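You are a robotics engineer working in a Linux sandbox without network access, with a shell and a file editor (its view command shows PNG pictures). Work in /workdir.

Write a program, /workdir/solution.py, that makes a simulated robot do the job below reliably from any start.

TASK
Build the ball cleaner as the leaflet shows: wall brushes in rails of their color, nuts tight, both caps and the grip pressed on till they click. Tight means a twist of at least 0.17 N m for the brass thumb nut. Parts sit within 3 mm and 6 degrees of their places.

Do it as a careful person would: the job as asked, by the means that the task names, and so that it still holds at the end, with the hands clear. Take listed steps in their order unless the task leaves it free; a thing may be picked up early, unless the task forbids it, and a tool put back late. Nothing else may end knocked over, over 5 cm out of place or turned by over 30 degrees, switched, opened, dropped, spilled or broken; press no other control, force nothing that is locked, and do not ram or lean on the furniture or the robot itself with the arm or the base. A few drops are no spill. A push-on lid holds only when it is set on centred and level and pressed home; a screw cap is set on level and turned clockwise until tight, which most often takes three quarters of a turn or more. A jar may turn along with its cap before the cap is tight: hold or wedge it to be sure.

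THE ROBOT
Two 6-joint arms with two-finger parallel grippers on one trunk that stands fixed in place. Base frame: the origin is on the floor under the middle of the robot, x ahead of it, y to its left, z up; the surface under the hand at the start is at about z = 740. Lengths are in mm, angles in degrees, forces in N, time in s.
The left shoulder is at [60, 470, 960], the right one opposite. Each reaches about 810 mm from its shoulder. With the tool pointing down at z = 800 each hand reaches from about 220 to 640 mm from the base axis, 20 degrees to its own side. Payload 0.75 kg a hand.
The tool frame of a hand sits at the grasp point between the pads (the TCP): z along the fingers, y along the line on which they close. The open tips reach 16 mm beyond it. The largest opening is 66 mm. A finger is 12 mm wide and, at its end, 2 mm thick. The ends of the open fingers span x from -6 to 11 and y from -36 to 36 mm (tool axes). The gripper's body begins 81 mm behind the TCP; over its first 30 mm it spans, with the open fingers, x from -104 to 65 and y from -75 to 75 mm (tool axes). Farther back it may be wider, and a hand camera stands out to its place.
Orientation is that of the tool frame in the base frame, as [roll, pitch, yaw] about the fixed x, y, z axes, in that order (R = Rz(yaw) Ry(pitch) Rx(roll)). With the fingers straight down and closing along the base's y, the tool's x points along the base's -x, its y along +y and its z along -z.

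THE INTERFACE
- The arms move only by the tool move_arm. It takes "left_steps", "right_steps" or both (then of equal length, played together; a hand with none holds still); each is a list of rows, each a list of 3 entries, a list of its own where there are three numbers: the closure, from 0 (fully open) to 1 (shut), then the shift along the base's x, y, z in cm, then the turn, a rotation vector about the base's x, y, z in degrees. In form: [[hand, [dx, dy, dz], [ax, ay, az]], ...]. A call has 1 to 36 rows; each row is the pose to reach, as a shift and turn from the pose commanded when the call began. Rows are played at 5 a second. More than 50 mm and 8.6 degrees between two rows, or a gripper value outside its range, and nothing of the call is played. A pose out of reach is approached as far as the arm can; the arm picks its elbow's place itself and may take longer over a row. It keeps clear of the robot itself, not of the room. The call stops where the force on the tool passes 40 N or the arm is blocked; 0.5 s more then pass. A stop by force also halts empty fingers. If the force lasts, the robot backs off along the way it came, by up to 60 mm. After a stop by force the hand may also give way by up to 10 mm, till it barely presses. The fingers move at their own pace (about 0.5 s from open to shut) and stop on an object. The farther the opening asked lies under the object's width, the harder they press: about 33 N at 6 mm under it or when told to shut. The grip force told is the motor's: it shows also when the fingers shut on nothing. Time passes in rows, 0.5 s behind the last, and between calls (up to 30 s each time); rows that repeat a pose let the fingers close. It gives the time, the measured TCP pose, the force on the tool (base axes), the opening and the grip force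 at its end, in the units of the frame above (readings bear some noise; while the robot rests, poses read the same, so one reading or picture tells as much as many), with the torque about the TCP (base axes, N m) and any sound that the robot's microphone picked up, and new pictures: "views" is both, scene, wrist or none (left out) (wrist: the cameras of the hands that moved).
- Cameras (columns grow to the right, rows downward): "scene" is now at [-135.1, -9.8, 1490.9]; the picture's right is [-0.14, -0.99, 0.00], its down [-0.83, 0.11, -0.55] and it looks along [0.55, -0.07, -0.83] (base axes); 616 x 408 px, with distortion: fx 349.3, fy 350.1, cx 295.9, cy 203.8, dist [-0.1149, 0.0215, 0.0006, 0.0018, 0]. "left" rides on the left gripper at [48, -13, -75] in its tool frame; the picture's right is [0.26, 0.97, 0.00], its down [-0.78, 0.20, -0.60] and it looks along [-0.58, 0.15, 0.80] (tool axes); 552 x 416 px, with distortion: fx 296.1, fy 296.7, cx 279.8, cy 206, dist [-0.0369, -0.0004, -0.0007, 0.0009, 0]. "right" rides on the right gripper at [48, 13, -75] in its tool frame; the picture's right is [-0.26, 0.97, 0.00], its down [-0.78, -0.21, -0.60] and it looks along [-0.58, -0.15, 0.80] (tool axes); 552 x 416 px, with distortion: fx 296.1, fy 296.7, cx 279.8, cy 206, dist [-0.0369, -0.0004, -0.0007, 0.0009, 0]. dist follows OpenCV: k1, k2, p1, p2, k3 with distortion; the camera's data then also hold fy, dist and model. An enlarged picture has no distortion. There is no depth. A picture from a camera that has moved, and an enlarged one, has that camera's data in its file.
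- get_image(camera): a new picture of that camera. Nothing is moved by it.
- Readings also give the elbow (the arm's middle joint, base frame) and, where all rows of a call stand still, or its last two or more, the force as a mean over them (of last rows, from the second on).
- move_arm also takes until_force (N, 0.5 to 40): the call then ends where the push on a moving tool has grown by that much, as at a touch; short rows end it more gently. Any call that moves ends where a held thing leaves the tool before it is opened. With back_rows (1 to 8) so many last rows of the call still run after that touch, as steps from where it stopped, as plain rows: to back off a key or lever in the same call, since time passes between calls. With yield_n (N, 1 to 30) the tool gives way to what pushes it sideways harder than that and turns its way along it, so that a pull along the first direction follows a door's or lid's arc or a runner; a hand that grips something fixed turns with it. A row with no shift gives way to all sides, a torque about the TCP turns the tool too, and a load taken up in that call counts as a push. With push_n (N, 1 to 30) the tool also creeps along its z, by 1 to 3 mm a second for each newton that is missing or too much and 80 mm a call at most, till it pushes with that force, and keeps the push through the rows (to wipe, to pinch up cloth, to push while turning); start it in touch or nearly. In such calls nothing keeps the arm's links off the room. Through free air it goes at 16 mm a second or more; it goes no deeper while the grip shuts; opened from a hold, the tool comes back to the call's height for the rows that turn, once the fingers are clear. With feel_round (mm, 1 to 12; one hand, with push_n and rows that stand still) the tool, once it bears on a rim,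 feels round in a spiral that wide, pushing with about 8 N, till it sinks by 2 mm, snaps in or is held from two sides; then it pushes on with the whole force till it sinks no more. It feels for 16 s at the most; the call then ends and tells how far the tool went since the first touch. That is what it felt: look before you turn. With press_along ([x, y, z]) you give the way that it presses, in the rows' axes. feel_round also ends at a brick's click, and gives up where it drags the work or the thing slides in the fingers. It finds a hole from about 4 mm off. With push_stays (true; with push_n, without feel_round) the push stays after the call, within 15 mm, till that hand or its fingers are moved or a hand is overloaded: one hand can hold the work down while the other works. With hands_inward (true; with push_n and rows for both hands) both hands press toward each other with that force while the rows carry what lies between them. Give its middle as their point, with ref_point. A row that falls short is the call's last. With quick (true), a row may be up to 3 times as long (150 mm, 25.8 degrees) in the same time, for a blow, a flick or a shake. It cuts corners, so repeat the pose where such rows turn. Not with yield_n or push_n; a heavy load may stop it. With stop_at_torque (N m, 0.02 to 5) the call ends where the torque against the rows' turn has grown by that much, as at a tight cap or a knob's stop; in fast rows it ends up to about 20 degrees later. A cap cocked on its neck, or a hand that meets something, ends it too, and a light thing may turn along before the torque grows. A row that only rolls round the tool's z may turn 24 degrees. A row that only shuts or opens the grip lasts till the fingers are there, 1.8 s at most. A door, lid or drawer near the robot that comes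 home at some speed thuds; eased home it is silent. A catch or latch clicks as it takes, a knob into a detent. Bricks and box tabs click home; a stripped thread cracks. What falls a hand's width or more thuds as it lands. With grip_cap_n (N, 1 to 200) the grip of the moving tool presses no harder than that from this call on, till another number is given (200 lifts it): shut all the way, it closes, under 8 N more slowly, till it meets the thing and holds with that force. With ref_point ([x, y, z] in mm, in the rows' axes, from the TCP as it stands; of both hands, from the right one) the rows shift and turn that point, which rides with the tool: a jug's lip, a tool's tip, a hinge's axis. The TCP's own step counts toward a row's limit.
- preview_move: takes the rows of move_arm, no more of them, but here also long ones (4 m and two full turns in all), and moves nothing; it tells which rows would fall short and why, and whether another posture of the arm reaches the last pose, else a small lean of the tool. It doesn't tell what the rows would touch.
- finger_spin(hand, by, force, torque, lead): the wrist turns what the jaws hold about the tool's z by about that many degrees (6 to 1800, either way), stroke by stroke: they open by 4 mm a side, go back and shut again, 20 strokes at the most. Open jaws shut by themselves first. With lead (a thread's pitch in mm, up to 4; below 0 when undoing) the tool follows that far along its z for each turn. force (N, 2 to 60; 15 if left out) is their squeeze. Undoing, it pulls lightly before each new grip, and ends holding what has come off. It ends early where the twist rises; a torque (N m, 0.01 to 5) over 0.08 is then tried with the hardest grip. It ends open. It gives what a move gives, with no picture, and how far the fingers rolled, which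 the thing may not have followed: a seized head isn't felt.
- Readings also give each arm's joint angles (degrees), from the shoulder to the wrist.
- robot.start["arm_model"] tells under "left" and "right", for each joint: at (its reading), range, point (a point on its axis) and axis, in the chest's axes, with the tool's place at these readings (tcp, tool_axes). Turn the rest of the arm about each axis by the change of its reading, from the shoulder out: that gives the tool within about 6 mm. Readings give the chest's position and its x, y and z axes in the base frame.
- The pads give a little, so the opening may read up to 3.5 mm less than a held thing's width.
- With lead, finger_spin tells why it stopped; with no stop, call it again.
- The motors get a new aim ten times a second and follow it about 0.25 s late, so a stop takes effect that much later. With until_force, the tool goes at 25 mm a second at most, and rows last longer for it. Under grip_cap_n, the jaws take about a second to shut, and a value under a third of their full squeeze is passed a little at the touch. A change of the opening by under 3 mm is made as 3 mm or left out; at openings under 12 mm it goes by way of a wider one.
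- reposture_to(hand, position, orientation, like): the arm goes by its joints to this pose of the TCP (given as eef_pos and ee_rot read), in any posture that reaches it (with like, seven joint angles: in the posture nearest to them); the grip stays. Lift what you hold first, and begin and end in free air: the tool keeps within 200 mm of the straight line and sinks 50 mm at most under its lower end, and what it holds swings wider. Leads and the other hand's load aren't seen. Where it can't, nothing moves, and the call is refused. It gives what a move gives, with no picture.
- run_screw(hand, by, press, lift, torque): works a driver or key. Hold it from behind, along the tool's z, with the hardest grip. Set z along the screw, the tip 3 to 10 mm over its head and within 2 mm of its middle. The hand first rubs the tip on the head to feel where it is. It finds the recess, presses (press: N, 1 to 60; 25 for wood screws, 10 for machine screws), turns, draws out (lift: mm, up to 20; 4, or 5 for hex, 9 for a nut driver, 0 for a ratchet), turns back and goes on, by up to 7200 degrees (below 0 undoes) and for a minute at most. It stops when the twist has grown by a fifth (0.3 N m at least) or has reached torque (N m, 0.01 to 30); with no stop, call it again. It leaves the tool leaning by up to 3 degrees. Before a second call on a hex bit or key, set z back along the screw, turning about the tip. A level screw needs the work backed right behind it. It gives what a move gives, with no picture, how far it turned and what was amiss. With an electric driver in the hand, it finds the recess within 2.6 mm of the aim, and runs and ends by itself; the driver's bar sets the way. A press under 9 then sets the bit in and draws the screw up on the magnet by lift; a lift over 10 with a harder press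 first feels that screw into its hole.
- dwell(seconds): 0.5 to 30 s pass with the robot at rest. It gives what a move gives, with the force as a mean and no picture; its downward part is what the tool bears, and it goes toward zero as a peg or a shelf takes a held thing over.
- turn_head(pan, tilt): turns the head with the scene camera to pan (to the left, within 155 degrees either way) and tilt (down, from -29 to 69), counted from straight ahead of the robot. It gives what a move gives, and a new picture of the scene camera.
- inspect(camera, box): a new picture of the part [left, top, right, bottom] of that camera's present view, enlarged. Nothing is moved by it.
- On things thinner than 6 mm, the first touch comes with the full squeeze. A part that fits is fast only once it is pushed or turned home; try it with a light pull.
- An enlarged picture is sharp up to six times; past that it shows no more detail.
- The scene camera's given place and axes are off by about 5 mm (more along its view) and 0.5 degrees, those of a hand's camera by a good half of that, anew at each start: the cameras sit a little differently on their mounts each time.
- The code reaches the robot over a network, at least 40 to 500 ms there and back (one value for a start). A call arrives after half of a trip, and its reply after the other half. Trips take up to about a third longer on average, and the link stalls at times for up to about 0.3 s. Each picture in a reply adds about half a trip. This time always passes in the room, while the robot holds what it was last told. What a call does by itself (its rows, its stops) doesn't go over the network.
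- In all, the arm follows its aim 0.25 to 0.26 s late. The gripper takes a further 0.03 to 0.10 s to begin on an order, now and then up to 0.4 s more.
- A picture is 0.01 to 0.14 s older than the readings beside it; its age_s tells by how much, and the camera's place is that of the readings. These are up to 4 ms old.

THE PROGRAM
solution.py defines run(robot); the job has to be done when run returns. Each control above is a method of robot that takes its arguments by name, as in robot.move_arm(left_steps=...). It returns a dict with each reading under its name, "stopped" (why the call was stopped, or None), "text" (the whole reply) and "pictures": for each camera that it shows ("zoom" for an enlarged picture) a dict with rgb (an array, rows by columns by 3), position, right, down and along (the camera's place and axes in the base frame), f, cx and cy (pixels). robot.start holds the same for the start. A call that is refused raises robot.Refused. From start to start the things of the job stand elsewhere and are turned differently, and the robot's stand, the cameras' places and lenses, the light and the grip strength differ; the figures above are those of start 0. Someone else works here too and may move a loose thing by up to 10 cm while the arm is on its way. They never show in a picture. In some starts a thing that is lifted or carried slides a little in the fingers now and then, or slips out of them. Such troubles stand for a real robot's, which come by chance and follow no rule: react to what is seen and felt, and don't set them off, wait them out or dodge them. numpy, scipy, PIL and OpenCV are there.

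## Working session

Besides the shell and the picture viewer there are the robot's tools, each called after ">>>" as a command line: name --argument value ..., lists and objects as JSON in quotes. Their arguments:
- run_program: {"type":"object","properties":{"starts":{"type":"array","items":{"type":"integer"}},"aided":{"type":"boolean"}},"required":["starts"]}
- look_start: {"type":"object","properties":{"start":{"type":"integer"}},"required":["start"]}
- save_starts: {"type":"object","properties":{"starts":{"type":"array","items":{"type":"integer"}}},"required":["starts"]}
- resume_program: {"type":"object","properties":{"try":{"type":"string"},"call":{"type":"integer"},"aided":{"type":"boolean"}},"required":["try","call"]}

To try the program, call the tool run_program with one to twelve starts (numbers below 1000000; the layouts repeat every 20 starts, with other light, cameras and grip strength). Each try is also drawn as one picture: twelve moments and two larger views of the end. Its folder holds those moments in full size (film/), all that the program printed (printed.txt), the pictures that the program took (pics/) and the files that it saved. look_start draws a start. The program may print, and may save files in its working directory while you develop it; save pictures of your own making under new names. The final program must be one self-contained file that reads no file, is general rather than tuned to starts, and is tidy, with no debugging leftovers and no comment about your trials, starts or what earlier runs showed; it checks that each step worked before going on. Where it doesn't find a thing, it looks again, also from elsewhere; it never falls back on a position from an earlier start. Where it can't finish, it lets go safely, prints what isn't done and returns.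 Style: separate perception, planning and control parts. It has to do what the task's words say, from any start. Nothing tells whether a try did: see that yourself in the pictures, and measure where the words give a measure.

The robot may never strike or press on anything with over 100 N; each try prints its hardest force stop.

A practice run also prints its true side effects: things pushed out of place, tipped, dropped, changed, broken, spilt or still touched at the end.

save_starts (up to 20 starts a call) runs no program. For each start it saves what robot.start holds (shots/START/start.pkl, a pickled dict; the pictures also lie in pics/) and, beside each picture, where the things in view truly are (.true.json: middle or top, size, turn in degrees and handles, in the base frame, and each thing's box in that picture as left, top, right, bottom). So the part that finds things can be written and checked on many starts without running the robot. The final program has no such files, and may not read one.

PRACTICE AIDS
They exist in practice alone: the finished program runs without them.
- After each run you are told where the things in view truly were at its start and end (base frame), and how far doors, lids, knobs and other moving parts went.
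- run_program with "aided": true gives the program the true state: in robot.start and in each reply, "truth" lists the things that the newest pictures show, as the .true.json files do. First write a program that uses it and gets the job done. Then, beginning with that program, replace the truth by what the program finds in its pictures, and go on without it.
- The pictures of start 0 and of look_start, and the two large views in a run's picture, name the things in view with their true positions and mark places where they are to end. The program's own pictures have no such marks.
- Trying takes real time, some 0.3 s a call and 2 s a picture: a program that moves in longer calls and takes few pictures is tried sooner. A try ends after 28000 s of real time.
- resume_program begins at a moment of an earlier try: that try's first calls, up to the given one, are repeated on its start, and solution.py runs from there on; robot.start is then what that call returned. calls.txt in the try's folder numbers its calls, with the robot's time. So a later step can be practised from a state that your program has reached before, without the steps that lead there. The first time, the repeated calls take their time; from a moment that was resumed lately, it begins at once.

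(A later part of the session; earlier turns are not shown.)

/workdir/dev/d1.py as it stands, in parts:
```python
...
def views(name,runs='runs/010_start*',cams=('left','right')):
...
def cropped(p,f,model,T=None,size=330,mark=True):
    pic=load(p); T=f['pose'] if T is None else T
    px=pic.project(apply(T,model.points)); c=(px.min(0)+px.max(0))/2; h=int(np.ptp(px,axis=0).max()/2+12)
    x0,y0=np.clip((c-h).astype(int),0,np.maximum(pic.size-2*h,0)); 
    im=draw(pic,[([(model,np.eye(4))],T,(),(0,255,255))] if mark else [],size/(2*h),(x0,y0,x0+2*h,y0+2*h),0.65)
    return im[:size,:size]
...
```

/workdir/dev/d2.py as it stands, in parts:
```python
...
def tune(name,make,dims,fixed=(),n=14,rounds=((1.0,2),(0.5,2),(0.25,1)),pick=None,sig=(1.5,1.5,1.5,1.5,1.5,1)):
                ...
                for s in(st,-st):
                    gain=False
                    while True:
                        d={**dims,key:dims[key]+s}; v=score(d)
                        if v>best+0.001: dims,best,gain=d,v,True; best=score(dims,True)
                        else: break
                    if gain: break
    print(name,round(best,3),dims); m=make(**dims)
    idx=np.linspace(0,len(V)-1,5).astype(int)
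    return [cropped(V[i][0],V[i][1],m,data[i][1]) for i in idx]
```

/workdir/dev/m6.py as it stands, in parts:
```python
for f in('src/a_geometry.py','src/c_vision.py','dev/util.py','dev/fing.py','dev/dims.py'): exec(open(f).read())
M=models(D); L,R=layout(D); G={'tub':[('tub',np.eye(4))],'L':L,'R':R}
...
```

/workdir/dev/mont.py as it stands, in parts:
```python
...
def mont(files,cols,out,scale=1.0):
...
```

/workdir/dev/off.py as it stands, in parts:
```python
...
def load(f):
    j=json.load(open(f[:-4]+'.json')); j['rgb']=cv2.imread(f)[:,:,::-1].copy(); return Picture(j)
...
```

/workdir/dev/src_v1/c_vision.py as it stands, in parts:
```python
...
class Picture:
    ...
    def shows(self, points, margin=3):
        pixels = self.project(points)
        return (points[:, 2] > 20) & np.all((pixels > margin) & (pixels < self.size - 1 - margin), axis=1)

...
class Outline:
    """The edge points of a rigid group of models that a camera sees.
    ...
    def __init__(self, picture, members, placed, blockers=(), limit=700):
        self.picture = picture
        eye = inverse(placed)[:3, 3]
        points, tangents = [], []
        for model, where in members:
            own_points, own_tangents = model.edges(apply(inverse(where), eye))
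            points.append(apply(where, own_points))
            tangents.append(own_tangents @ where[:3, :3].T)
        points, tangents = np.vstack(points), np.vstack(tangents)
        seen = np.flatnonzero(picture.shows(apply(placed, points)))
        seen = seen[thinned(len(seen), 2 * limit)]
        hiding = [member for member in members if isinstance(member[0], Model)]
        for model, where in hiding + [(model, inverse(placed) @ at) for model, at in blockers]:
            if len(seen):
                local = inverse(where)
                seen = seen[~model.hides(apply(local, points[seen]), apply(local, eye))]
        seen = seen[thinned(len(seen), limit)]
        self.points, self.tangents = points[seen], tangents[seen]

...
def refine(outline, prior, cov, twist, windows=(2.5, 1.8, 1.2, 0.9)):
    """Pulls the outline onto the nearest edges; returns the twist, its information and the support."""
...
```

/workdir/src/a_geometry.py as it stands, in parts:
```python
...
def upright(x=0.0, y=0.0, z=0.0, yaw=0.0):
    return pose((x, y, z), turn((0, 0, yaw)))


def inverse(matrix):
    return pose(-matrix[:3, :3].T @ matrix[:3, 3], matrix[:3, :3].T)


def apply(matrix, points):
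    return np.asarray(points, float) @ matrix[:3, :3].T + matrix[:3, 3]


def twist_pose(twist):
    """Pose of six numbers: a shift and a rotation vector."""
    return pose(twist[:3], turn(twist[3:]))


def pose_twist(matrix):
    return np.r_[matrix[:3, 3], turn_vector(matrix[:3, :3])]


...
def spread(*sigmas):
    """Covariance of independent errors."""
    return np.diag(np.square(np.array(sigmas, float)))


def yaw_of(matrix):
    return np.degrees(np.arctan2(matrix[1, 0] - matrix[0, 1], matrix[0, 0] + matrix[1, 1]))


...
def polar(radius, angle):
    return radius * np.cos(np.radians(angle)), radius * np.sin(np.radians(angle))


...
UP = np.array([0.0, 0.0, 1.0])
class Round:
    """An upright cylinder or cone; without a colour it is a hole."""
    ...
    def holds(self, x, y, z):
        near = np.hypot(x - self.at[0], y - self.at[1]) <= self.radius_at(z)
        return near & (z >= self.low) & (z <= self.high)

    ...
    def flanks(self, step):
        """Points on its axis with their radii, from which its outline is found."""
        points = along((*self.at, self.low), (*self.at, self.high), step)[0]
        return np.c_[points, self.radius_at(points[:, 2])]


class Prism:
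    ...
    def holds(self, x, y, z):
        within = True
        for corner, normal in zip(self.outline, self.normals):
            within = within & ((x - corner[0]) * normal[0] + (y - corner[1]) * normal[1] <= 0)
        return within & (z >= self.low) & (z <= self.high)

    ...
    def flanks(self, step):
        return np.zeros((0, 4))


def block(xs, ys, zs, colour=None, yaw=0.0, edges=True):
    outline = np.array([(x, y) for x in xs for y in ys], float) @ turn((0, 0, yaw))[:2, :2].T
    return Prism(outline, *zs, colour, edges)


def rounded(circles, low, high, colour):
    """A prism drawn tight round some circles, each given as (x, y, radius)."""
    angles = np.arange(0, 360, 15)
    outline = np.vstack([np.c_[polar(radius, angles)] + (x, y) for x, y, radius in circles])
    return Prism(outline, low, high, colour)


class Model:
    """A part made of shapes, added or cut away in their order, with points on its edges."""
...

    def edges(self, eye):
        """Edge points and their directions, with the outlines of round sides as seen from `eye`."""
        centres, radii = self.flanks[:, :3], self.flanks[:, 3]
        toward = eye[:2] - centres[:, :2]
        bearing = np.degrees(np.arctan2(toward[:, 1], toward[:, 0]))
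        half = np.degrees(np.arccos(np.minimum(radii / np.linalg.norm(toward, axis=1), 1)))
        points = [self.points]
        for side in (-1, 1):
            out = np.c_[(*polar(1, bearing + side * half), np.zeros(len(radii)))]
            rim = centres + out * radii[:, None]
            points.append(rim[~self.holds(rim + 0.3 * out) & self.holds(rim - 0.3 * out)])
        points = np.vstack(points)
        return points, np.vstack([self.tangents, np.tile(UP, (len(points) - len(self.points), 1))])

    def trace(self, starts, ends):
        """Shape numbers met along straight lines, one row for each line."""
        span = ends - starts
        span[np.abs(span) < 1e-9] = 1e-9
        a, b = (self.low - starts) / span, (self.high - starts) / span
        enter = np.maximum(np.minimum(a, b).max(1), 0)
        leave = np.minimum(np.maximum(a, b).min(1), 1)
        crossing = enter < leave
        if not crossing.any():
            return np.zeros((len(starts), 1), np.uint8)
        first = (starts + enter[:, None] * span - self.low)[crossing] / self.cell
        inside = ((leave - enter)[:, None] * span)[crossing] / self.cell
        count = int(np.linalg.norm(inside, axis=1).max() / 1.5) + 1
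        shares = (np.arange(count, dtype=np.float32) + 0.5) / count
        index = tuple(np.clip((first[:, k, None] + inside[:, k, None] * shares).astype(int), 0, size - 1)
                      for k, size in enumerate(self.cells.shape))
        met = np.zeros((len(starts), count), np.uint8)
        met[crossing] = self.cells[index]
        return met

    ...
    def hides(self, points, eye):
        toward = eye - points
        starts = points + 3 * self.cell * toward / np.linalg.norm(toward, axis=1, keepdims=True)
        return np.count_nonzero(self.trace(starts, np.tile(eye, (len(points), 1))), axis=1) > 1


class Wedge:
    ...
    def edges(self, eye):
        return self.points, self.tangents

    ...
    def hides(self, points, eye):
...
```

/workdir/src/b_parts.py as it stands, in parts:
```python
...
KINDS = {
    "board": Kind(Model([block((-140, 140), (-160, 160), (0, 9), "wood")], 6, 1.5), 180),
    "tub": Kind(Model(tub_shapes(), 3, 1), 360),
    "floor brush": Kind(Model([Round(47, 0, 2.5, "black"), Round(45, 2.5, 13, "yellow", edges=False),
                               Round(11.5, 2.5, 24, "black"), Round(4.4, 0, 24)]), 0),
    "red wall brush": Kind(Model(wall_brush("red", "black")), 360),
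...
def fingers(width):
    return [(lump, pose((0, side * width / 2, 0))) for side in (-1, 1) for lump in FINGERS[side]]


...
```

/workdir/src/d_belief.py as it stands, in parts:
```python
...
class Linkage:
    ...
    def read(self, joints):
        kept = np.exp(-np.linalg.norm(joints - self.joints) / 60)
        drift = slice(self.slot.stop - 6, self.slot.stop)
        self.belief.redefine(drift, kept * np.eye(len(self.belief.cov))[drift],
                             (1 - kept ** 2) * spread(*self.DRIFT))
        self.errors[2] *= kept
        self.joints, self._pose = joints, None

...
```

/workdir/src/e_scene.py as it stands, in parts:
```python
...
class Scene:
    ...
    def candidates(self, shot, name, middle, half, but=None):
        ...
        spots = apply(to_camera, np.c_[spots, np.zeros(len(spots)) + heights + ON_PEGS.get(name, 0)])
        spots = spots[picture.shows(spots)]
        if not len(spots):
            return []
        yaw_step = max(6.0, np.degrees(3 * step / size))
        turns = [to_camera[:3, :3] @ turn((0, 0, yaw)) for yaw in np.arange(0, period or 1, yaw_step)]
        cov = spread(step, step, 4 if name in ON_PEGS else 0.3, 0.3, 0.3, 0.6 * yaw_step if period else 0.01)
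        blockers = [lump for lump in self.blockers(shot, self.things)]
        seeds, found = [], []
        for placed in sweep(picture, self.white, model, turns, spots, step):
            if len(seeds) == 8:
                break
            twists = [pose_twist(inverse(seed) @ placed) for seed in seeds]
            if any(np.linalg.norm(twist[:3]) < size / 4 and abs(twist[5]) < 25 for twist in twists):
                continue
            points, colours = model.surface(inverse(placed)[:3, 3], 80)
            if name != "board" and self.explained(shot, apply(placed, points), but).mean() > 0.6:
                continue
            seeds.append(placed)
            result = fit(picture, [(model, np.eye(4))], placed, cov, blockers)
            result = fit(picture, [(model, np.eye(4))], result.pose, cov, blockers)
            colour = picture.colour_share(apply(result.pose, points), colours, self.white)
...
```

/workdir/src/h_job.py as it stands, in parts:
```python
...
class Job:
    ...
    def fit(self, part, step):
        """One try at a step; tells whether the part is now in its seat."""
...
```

View /tmp/m.png

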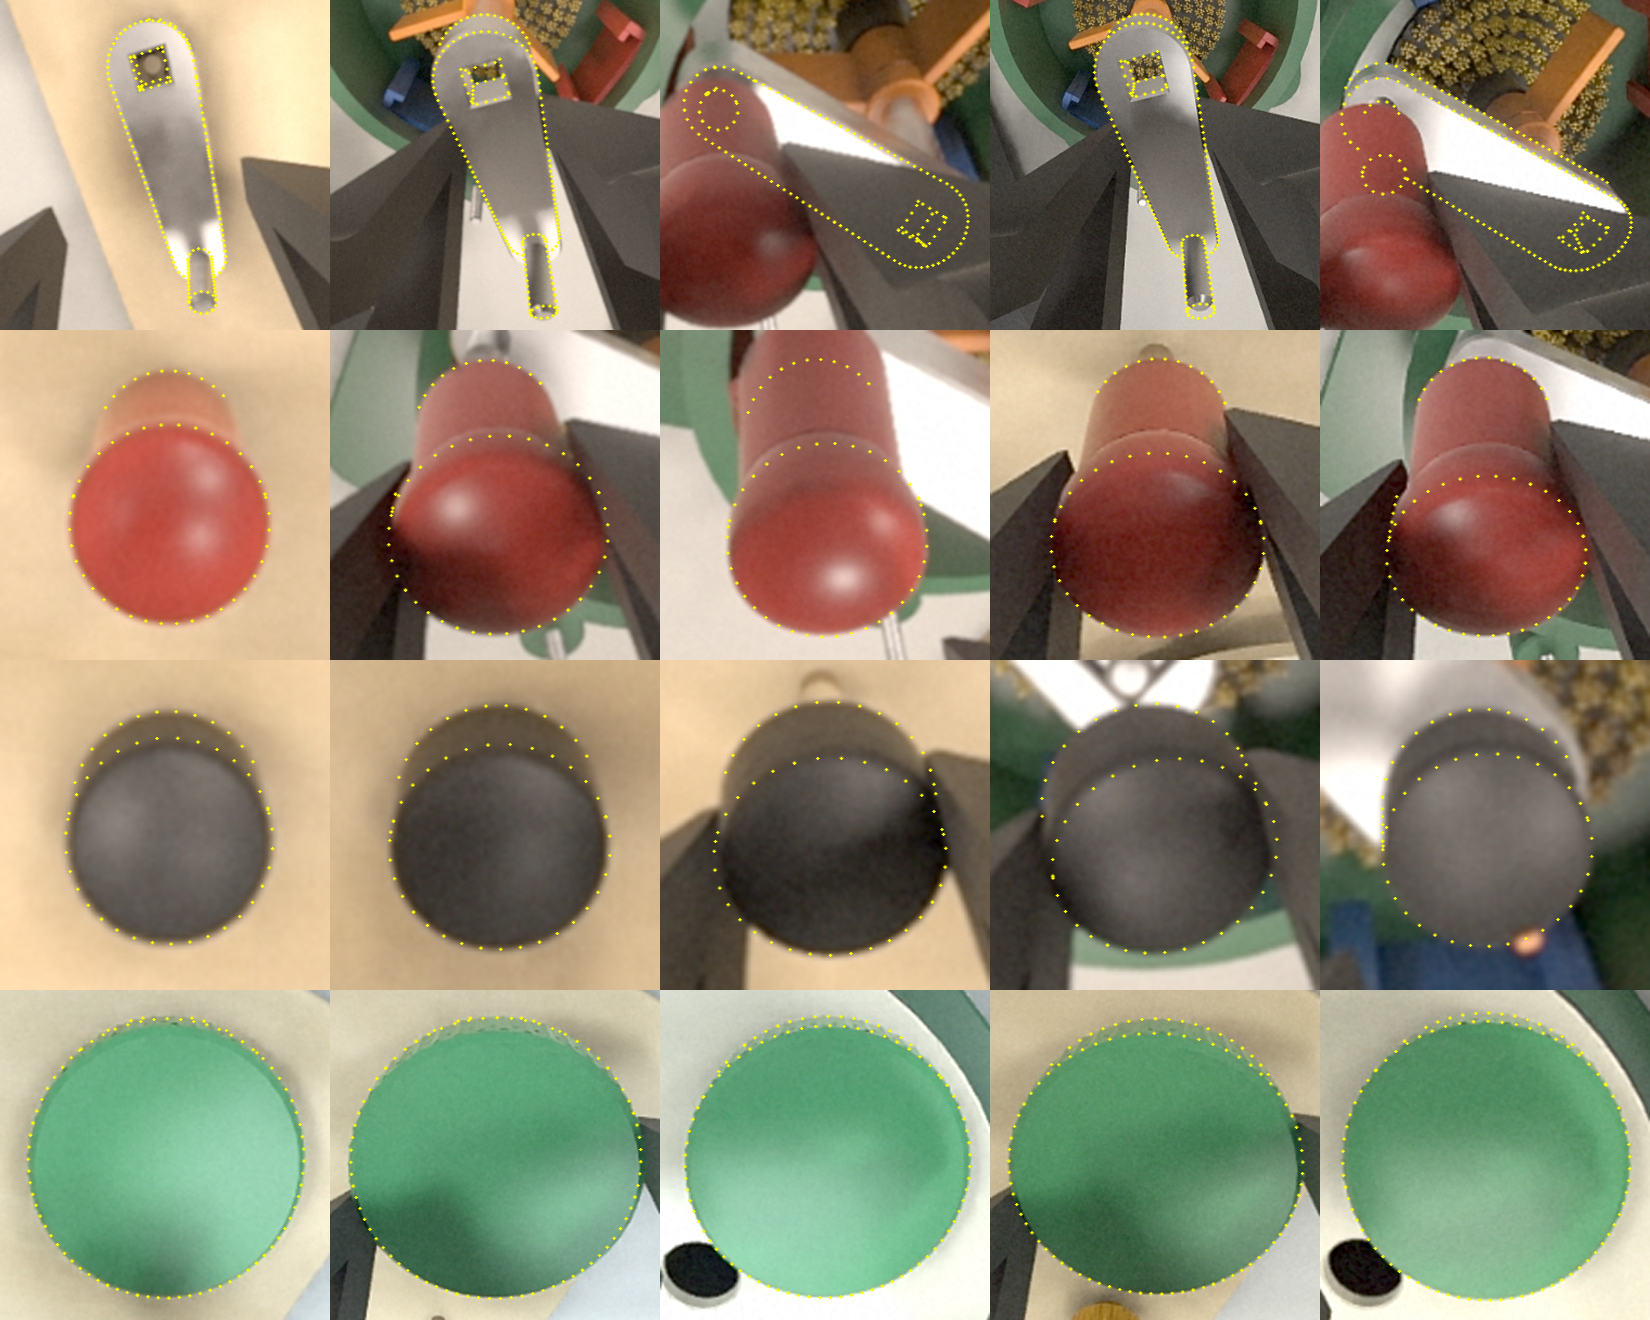

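```bash
cd /workdir && python3 - <<'E'
s=open('src/a_geometry.py').read()
old=s[s.index("    def edges(self, eye):\n        \"\"\"Edge points and their directions"):s.index("    def trace(self")]
new='''    def edges(self, eye):
        """Edge points with their directions and a spot in the free air beside each.

        They take in the outlines of round sides as seen from `eye`.
        """
        centres, radii = self.flanks[:, :3], self.flanks[:, 3]
        toward = eye[:2] - centres[:, :2]
        bearing = np.degrees(np.arctan2(toward[:, 1], toward[:, 0]))
        half = np.degrees(np.arccos(np.minimum(radii / np.linalg.norm(toward, axis=1), 1)))
        found = [(self.points, self.tangents, self.points)]
        for side in (-1, 1):
            out = np.c_[(*polar(1, bearing + side * half), np.zeros(len(radii)))]
            rim = centres + out * radii[:, None]
            real = ~self.holds(rim + 0.3 * out) & self.holds(rim - 0.3 * out)
            found.append((rim[real], np.tile(UP, (real.sum(), 1)), (rim + self.cell * out)[real]))
        return [np.vstack(column) for column in zip(*found)]

'''
s=s.replace(old,new).replace("""    def edges(self, eye):
        return self.points, self.tangents
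""","""    def edges(self, eye):
        return self.points, self.tangents, self.points
""")
open('src/a_geometry.py','w').write(s)
s=open('src/c_vision.py').read()
old=s[s.index("        points, tangents = [], []\n"):s.index("        seen = np.flatnonzero(picture.shows")]
new='''        found = []
        for model, where in members:
            points, tangents, beside = model.edges(apply(inverse(where), eye))
            found.append((apply(where, points), tangents @ where[:3, :3].T, apply(where, beside)))
        points, tangents, beside = (np.vstack(column) for column in zip(*found))
'''
s=s.replace(old,new).replace("model.hides(apply(local, points[seen])","model.hides(apply(local, beside[seen])")
open('src/c_vision.py','w').write(s)
s=open('dev/d2.py').read()
s=s.replace("    idx=np.linspace","""    zs=[]
    for (p,f),e in zip(V,data):
        F=pickle.load(open(os.path.dirname(os.path.dirname(p))+'/log.pkl','rb'))['fits']; b=[x for x in F if x['n']==f['n'] and x['name']=='board' and x['share']>0.5]
        if b: zs.append((inverse(b[0]['pose'])@e[1])[2,3]-9)
    print('   z over board',np.round(zs,1))
    idx=np.linspace""")
open('dev/d2.py','w').write(s)
E
cat > dev/d3.py <<'E'
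exec(open('dev/d2.py').read())
ims=[]
S=(3,3,3,2,2,1)
ims+=tune('crank',lambda R,r,h,sq,p,L,H,c:Model([rounded([(0,0,R),(0,-L,r)],0,h,'steel'),block((-sq,sq),(-sq,sq),(0,h)),Round(p,h,c,'steel',(0,-L))],2),dict(R=12,r=9,h=10,sq=4.5,p=4,L=62,H=36,c=35),('R','L','H'),sig=S,pick=lambda v:v[1]['width'][v[1]['cam']]>21.6 and v[1]['count' if 0 else 'share']>0)
ims+=tune('grip',lambda r0,r1,h0,R,h1,R1:Model([Round(r0,0,h0,'red',top_radius=r1),Round(R,h0,h1,'red',top_radius=R1)],2),dict(r0=11,r1=11.3,h0=30,R=12.5,h1=38,R1=12),('r1',),sig=S)
ims+=tune('shaft cap',lambda r,R,h:Model([Round(r,0,h,'black',top_radius=R)],2),dict(r=10.4,R=10.4,h=12),('r',),sig=S)
ims+=tune('port cap',lambda R,h:Model([Round(29,0,h,'green',top_radius=R)],2.5),dict(R=29,h=11),sig=S)
ims+=tune('nut',lambda R,h,H,r:Model([Round(r,0,h,'brass'),Round(R,h,H,'brass')],2),dict(R=12.4,h=7,H=16.5,r=6),('R',),sig=S)
mont(ims,5,'/tmp/m.png',0.9)
E
time python3 dev/d3.py
```

```text
crank 9 start 0.617
crank 0.637 {'R': 12, 'r': 8.0, 'h': 11.0, 'sq': 4.5, 'p': 4, 'L': 62, 'H': 36, 'c': 34.0}
   z over board [-3.  -4.9 -2.5 -2.4]
grip 13 start 0.622
grip 0.776 {'r0': 12.0, 'r1': 11.3, 'h0': 36.25, 'R': 12.5, 'h1': 41.25, 'R1': 14.25}
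   z over board [-21.6 -17.6 -21.4 -17.7]
shaft cap 6 start 0.832
shaft cap 0.832 {'r': 10.4, 'R': 10.4, 'h': 12}
   z over board [1.9 0.3]
port cap 12 start 0.799
port cap 0.808 {'R': 29, 'h': 10.0}
   z over board [2.4 1.6 1.6 2.2]
nut 14 start 0.761
nut 0.812 {'R': 12.4, 'h': 7, 'H': 17.0, 'r': 6.75}
   z over board [0.4 0.4 0.5 2.1]
real	0m9.740s
user	0m9.785s
sys	0m0.108s
```

View /tmp/m.png

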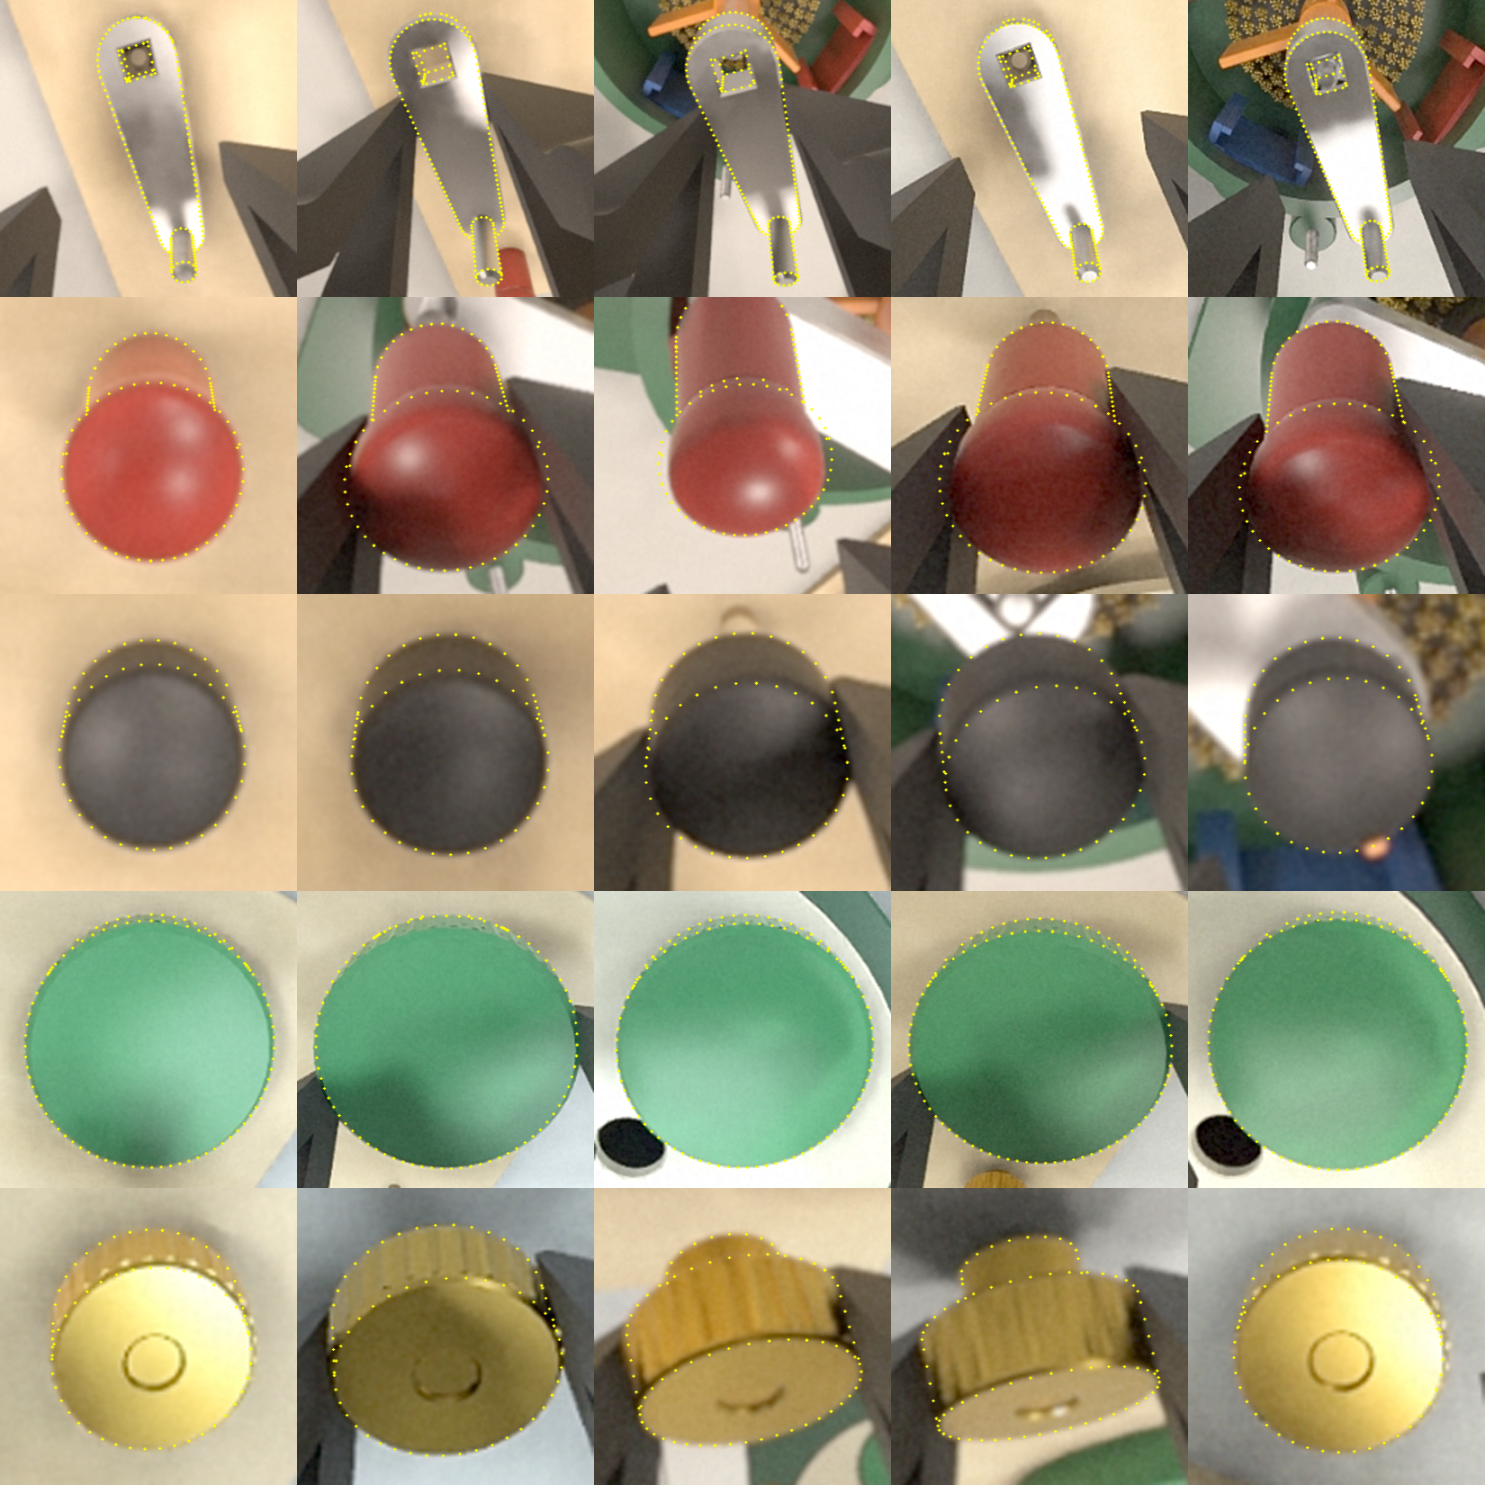

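```bash
cd /workdir && cat > dev/d4.py <<'E'
exec(open('dev/d1.py').read().split("if __name__")[0])
def onboard(name,local,right=True):
    out=[]
    for p,f in views('board'):
        T=f['pose']; W=f['world']
        if (W[1,3]<0)!=right or f['share']<0.55: continue
        if abs(yaw_of(W))>90: T=T@upright(yaw=180)
        pic=load(p); P=T@local
        if pic.shows(apply(P,KINDS[name].model.points),25).all() and np.linalg.norm(P[:3,3])<260: out.append((p,f,pic,P))
    return out
def tune(name,local,make,dims,fixed=(),right=True,rounds=((1.0,3),(0.5,2),(0.25,2)),show=6):
    V=onboard(name,local,right); m=make(**dims); data=[]
    for p,f,pic,P in V:
        fing=[x for x in pickle.load(open(os.path.dirname(os.path.dirname(p))+'/log.pkl','rb'))['fits'] if x['name']=='fingers' and x['cam']==f['cam']][0]['pose']
        bl=[(l,fing@at) for l,at in fingers(f['width'][f['cam']])]
        cov=spread(3,3,0.5,0.2,0.2,2 if KINDS[name].period else 0.01)
        r=fit(pic,[(m,np.eye(4))],P,cov,bl)
        if r.share>0.45 and r.count>0.6*len(Outline(pic,[(m,np.eye(4))],P)):
            tw=pose_twist(inverse(P)@r.pose); data.append([pic,P,bl,tw,p,f])
    def score(d,keep=False):
        m=make(**d); tot=[]
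        for e in data:
            pic,T,bl,tw=e[:4]; o=Outline(pic,[(m,np.eye(4))],T@twist_pose(tw),bl,400)
            tw,_,sh=refine(o,T,cov,tw,(2.5,1.5,1.0,0.8)); tot.append(sh)
            if keep: e[3]=tw
        return np.mean(tot)
    best=score(dims,True); print(name,len(V),len(data),'start',round(best,3))
    for st,k in rounds:
        for _ in range(k):
            for key in dims:
                if key in fixed: continue
                for s in(st,-st):
                    gain=False
                    while True:
                        d={**dims,key:dims[key]+s}; v=score(d)
                        if v>best+0.001: dims,gain=d,True; best=score(dims,True)
                        else: break
                    if gain: break
    print(name,round(best,3),dims,'z',np.round([e[3][2] for e in data],1)); m=make(**dims)
    return [cropped(data[i][4],data[i][5],m,data[i][1]@twist_pose(data[i][3]),300) for i in np.linspace(0,len(data)-1,show).astype(int)]
if __name__=='__main__':
    ims=[]; B=inverse(upright(570,-280,740))
    ims+=tune('crank',B@upright(465,-245.5,749),lambda R,r,h,sq,p,L,c:Model([rounded([(0,0,R),(0,-L,r)],0,h,'steel'),block((-sq,sq),(-sq,sq),(0,h)),Round(p,h,c,'steel',(0,-L))],2),dict(R=12,r=8.5,h=8,sq=5,p=4,L=62.5,c=34),('R',))
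    ims+=tune('grip',B@upright(470,-390,749),lambda r0,r1,h0,R,h1,R1:Model([Round(r0,0,h0,'red',top_radius=r1),Round(R,h0,h1,'red',top_radius=R1)],2),dict(r0=11,r1=11.3,h0=30,R=12.5,h1=38,R1=12))
    ims+=tune('shaft cap',B@upright(530,-218,749),lambda r,R,h:Model([Round(r,0,h,'black',top_radius=R)],2),dict(r=10.4,R=10.4,h=12))
    ims+=tune('port cap',B@upright(472,-168,749),lambda r,R,h:Model([Round(r,0,h,'green',top_radius=R)],2.5),dict(r=29,R=29,h=11))
    B=inverse(upright(570,300,740))
    ims+=tune('bushing',B@upright(472,405,749),lambda r,R,h,H,i:Model([Round(r,0,h,'teal'),Round(R,h,H,'teal'),Round(i,0,H)],2),dict(r=9.5,R=15,h=7,H=19,i=6.4),right=False)
    mont(ims,6,'/tmp/m.png')
E
time python3 dev/d4.py
```

```text
crank 4 4 start 0.622
crank 0.715 {'R': 12, 'r': 8.75, 'h': 6.25, 'sq': 5.5, 'p': 4, 'L': 65.0, 'c': 30.75} z [-0.5  0.2 -0.3  0.8]
grip 8 8 start 0.621
grip 0.738 {'r0': 10.75, 'r1': 11.05, 'h0': 31.75, 'R': 12.5, 'h1': 37.5, 'R1': 12.5} z [-1.1 -0.6 -1.2 -1.  -0.5 -0.1 -1.2 -1.1]
shaft cap 6 4 start 0.813
shaft cap 0.824 {'r': 10.15, 'R': 10.4, 'h': 12.5} z [ 0.1  0.9  0.2 -0.1]
port cap 6 4 start 0.846
port cap 0.859 {'r': 28.75, 'R': 29, 'h': 11.5} z [1.  0.1 0.9 0.5]
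bushing 2 2 start 0.847
bushing 0.87 {'r': 9.5, 'R': 14.75, 'h': 6.5, 'H': 19.25, 'i': 6.4} z [0.4 0.4]
real	0m12.128s
user	0m12.126s
sys	0m0.156s
```

View /tmp/m.png

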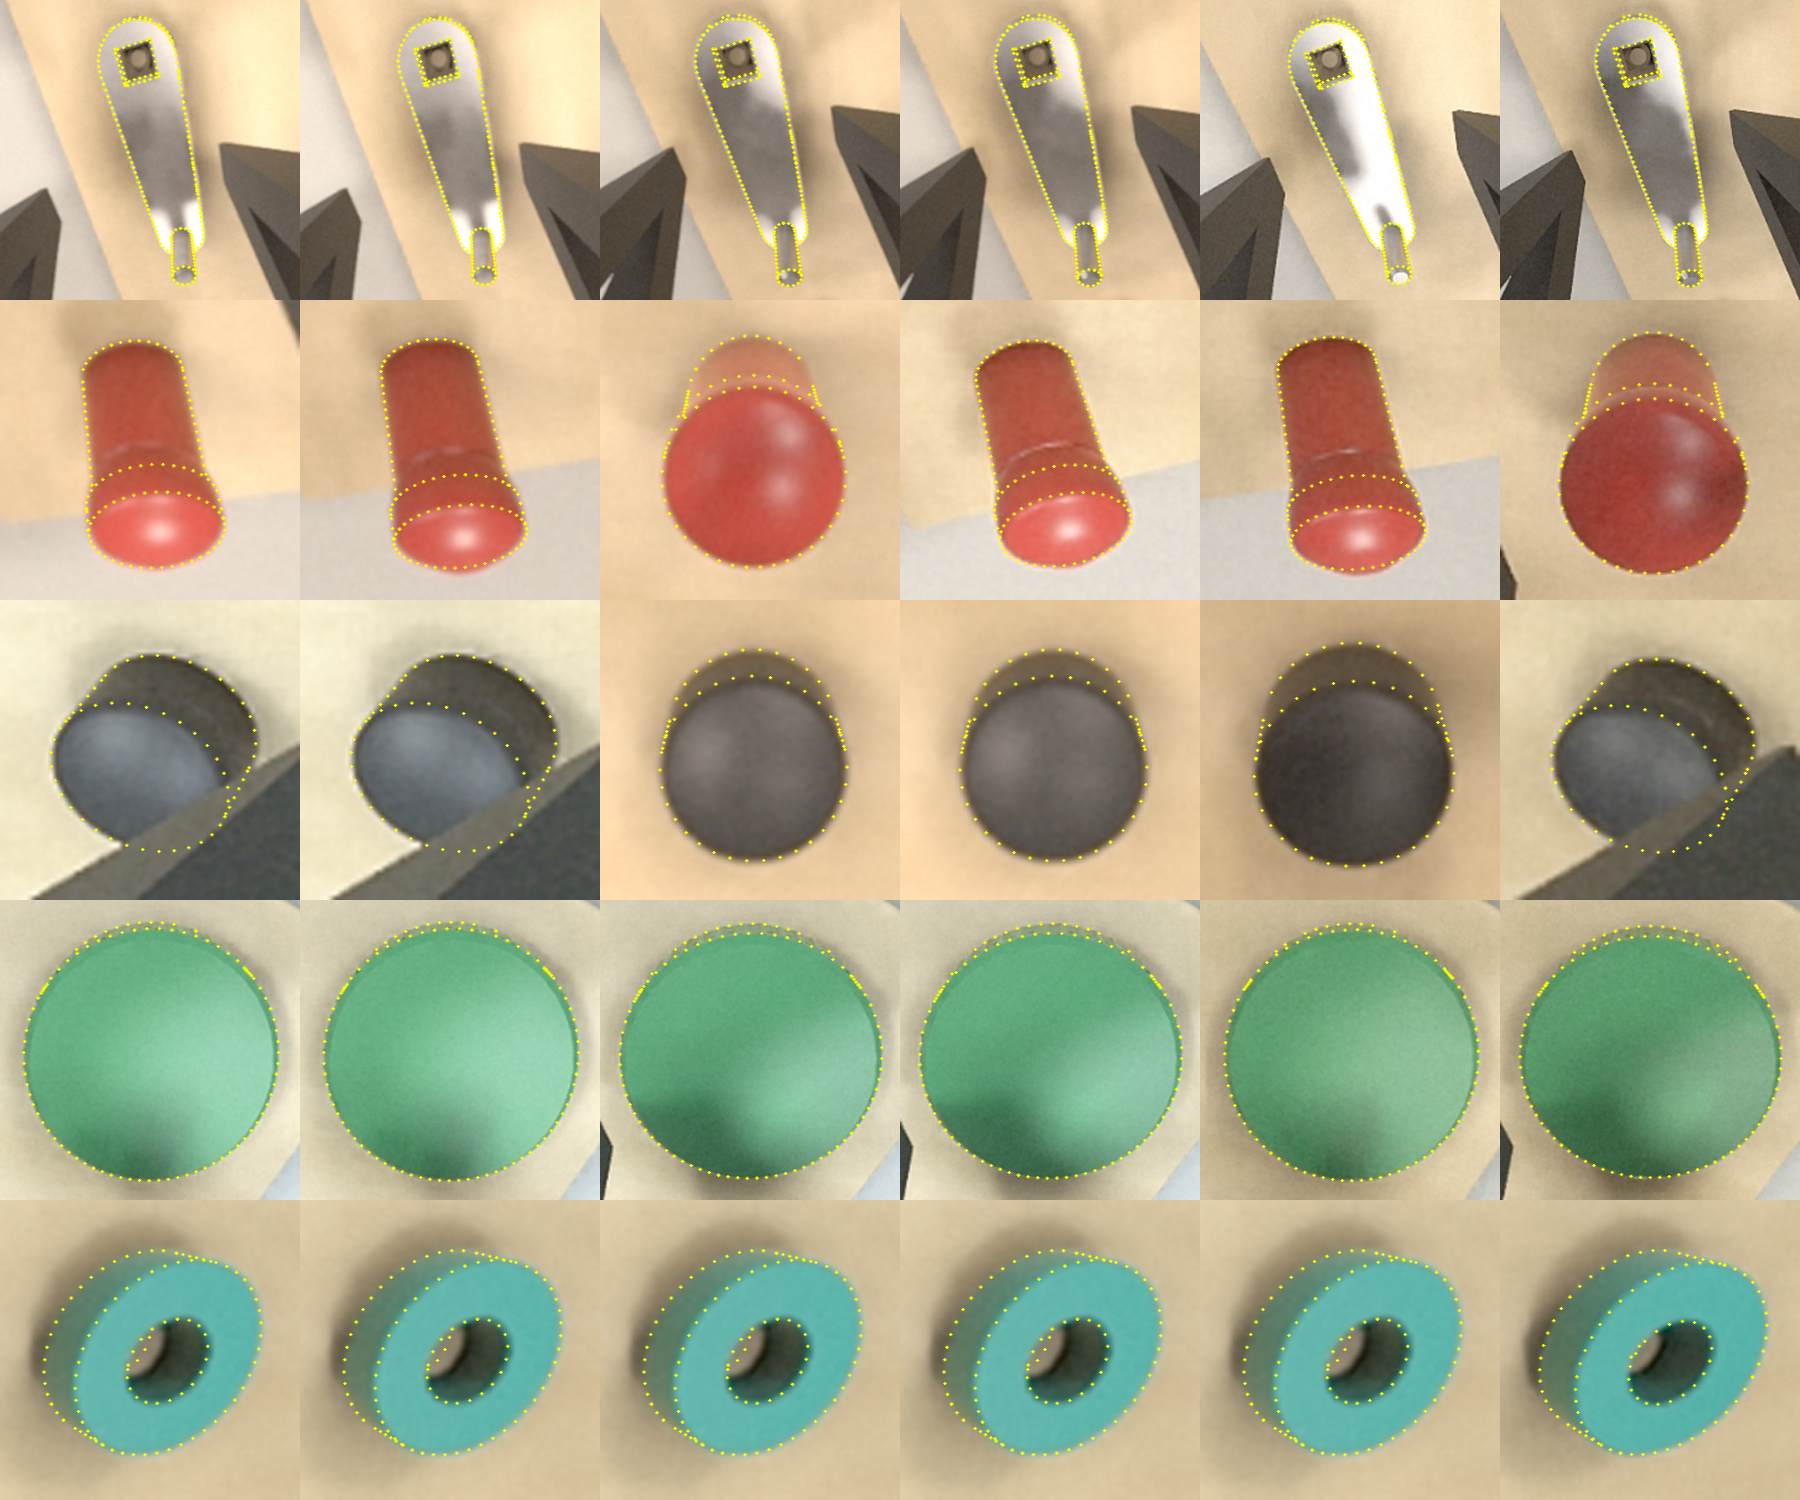

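```bash
cd /workdir && sed -i "s/for p,f in views('board'):/for p,f in views('board',cams=('left','right','scene')):/; s/np.linalg.norm(P\[:3,3\])<260:/(np.linalg.norm(P[:3,3])<260 or 'zoom' in p):/" dev/d4.py && python3 - <<'E'
s=open('/workdir/dev/d4.py').read()
s=s.replace("fing=[x for x in pickle.load(open(os.path.dirname(os.path.dirname(p))+'/log.pkl','rb'))['fits'] if x['name']=='fingers' and x['cam']==f['cam']][0]['pose']\n        bl=[(l,fing@at) for l,at in fingers(f['width'][f['cam']])]",
"bl=[]\n        if f['cam']!='scene':\n            fing=[x for x in pickle.load(open(os.path.dirname(os.path.dirname(p))+'/log.pkl','rb'))['fits'] if x['name']=='fingers' and x['cam']==f['cam']][0]['pose']\n            bl=[(l,fing@at) for l,at in fingers(f['width'][f['cam']])]")
open('/workdir/dev/d4.py','w').write(s)
E
cat > dev/d5.py <<'E'
exec(open('dev/d4.py').read().split("if __name__")[0])
ims=[]; B=inverse(upright(570,-280,740))
for h,L in((8,62),(8,64),(10,63),(12,62)):
    ims+=tune('crank',B@upright(465,-245.5,749),lambda R,r,h,sq,p,L,c,lo:Model([rounded([(0,0,R),(0,-L,r)],lo,h,'steel'),block((-sq,sq),(-sq,sq),(0,h)),Round(p,h,c,'steel',(0,-L))],2),dict(R=12,r=71-L,h=h,sq=5.2,p=4,L=L,c=35,lo=0),('lo',),rounds=((0.5,2),(0.25,1)))
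mont(ims,6,'/tmp/m.png')
E
time python3 dev/d5.py
```

```text
Traceback (most recent call last):
  File "/workdir/dev/d5.py", line 1, in <module>
    exec(open('dev/d4.py').read().split("if __name__")[0])
    ~~~~^^^^^^^^^^^^^^^^^^^^^^^^^^^^^^^^^^^^^^^^^^^^^^^^^^
  File "<string>", line 1
    exec(open('dev/d1.py').read().split("
                                        ^
SyntaxError: unterminated string literal (detected at line 1)

real	0m0.028s
user	0m0.028s
sys	0m0.000s
```

View /tmp/m.png

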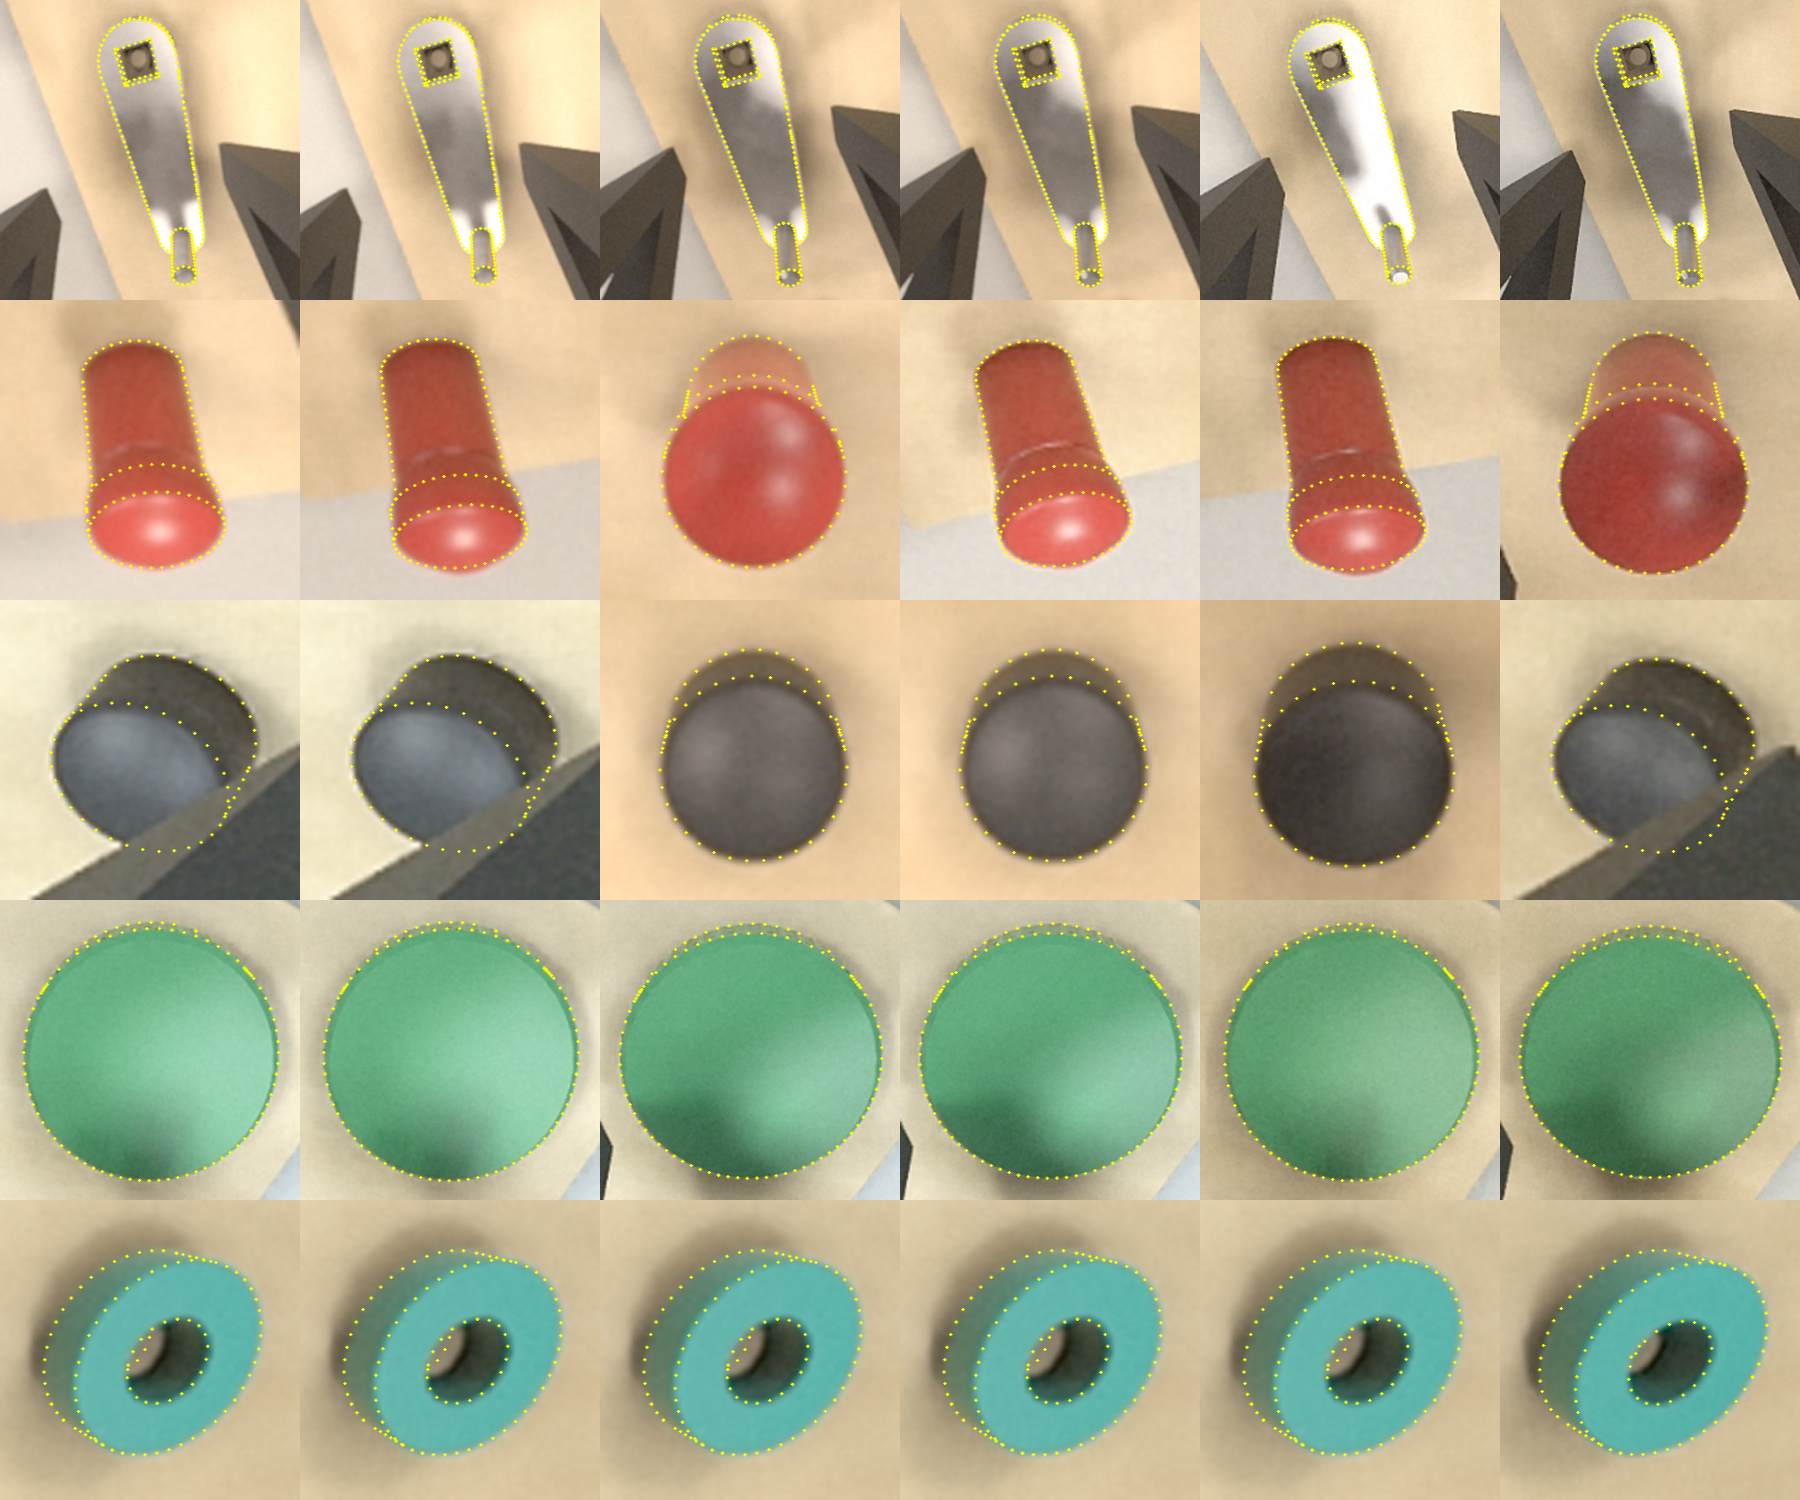

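```bash
cd /workdir && sed -i '1s/.*/exec(open("dev\/d4.py").read().rsplit("\\nif __name__",1)[0])/' dev/d5.py && sed -i 's/mont(ims,6,.\/tmp\/m.png.)/mont(ims[6:18],6,"\/tmp\/m.png")/' dev/d5.py && time python3 dev/d5.py
```

```text
crank 11 11 start 0.59
crank 0.642 {'R': 11.5, 'r': 8.5, 'h': 8, 'sq': 5.2, 'p': 4, 'L': 62.5, 'c': 35, 'lo': 0} z [ 0.1  0.1 -0.3  1.7  0.   0.1  0.1  0.2  0.   1.8  2.3]
crank 11 11 start 0.483
crank 0.669 {'R': 12, 'r': 9.25, 'h': 6.25, 'sq': 5.2, 'p': 4, 'L': 62.5, 'c': 33.0, 'lo': 0} z [ 0.1 -0.   0.   0.4  0.1  0.1  0.1  0.1  0.1 -0.2  0.9]
crank 11 11 start 0.57
crank 0.687 {'R': 12, 'r': 9.0, 'h': 10, 'sq': 4.7, 'p': 4, 'L': 62.5, 'c': 33.75, 'lo': 0} z [ 0.   0.   0.1 -0.1 -0.  -0.  -0.   0.   0.  -0.4  0.1]
crank 11 11 start 0.609
crank 0.694 {'R': 12.25, 'r': 9.0, 'h': 10.0, 'sq': 4.2, 'p': 4, 'L': 62.5, 'c': 33.5, 'lo': 0} z [-0.  -0.  -0.4  0.3 -0.1 -0.1 -0.1 -0.  -0.1 -0.6  0.3]
real	0m20.930s
user	0m20.888s
sys	0m0.220s
```

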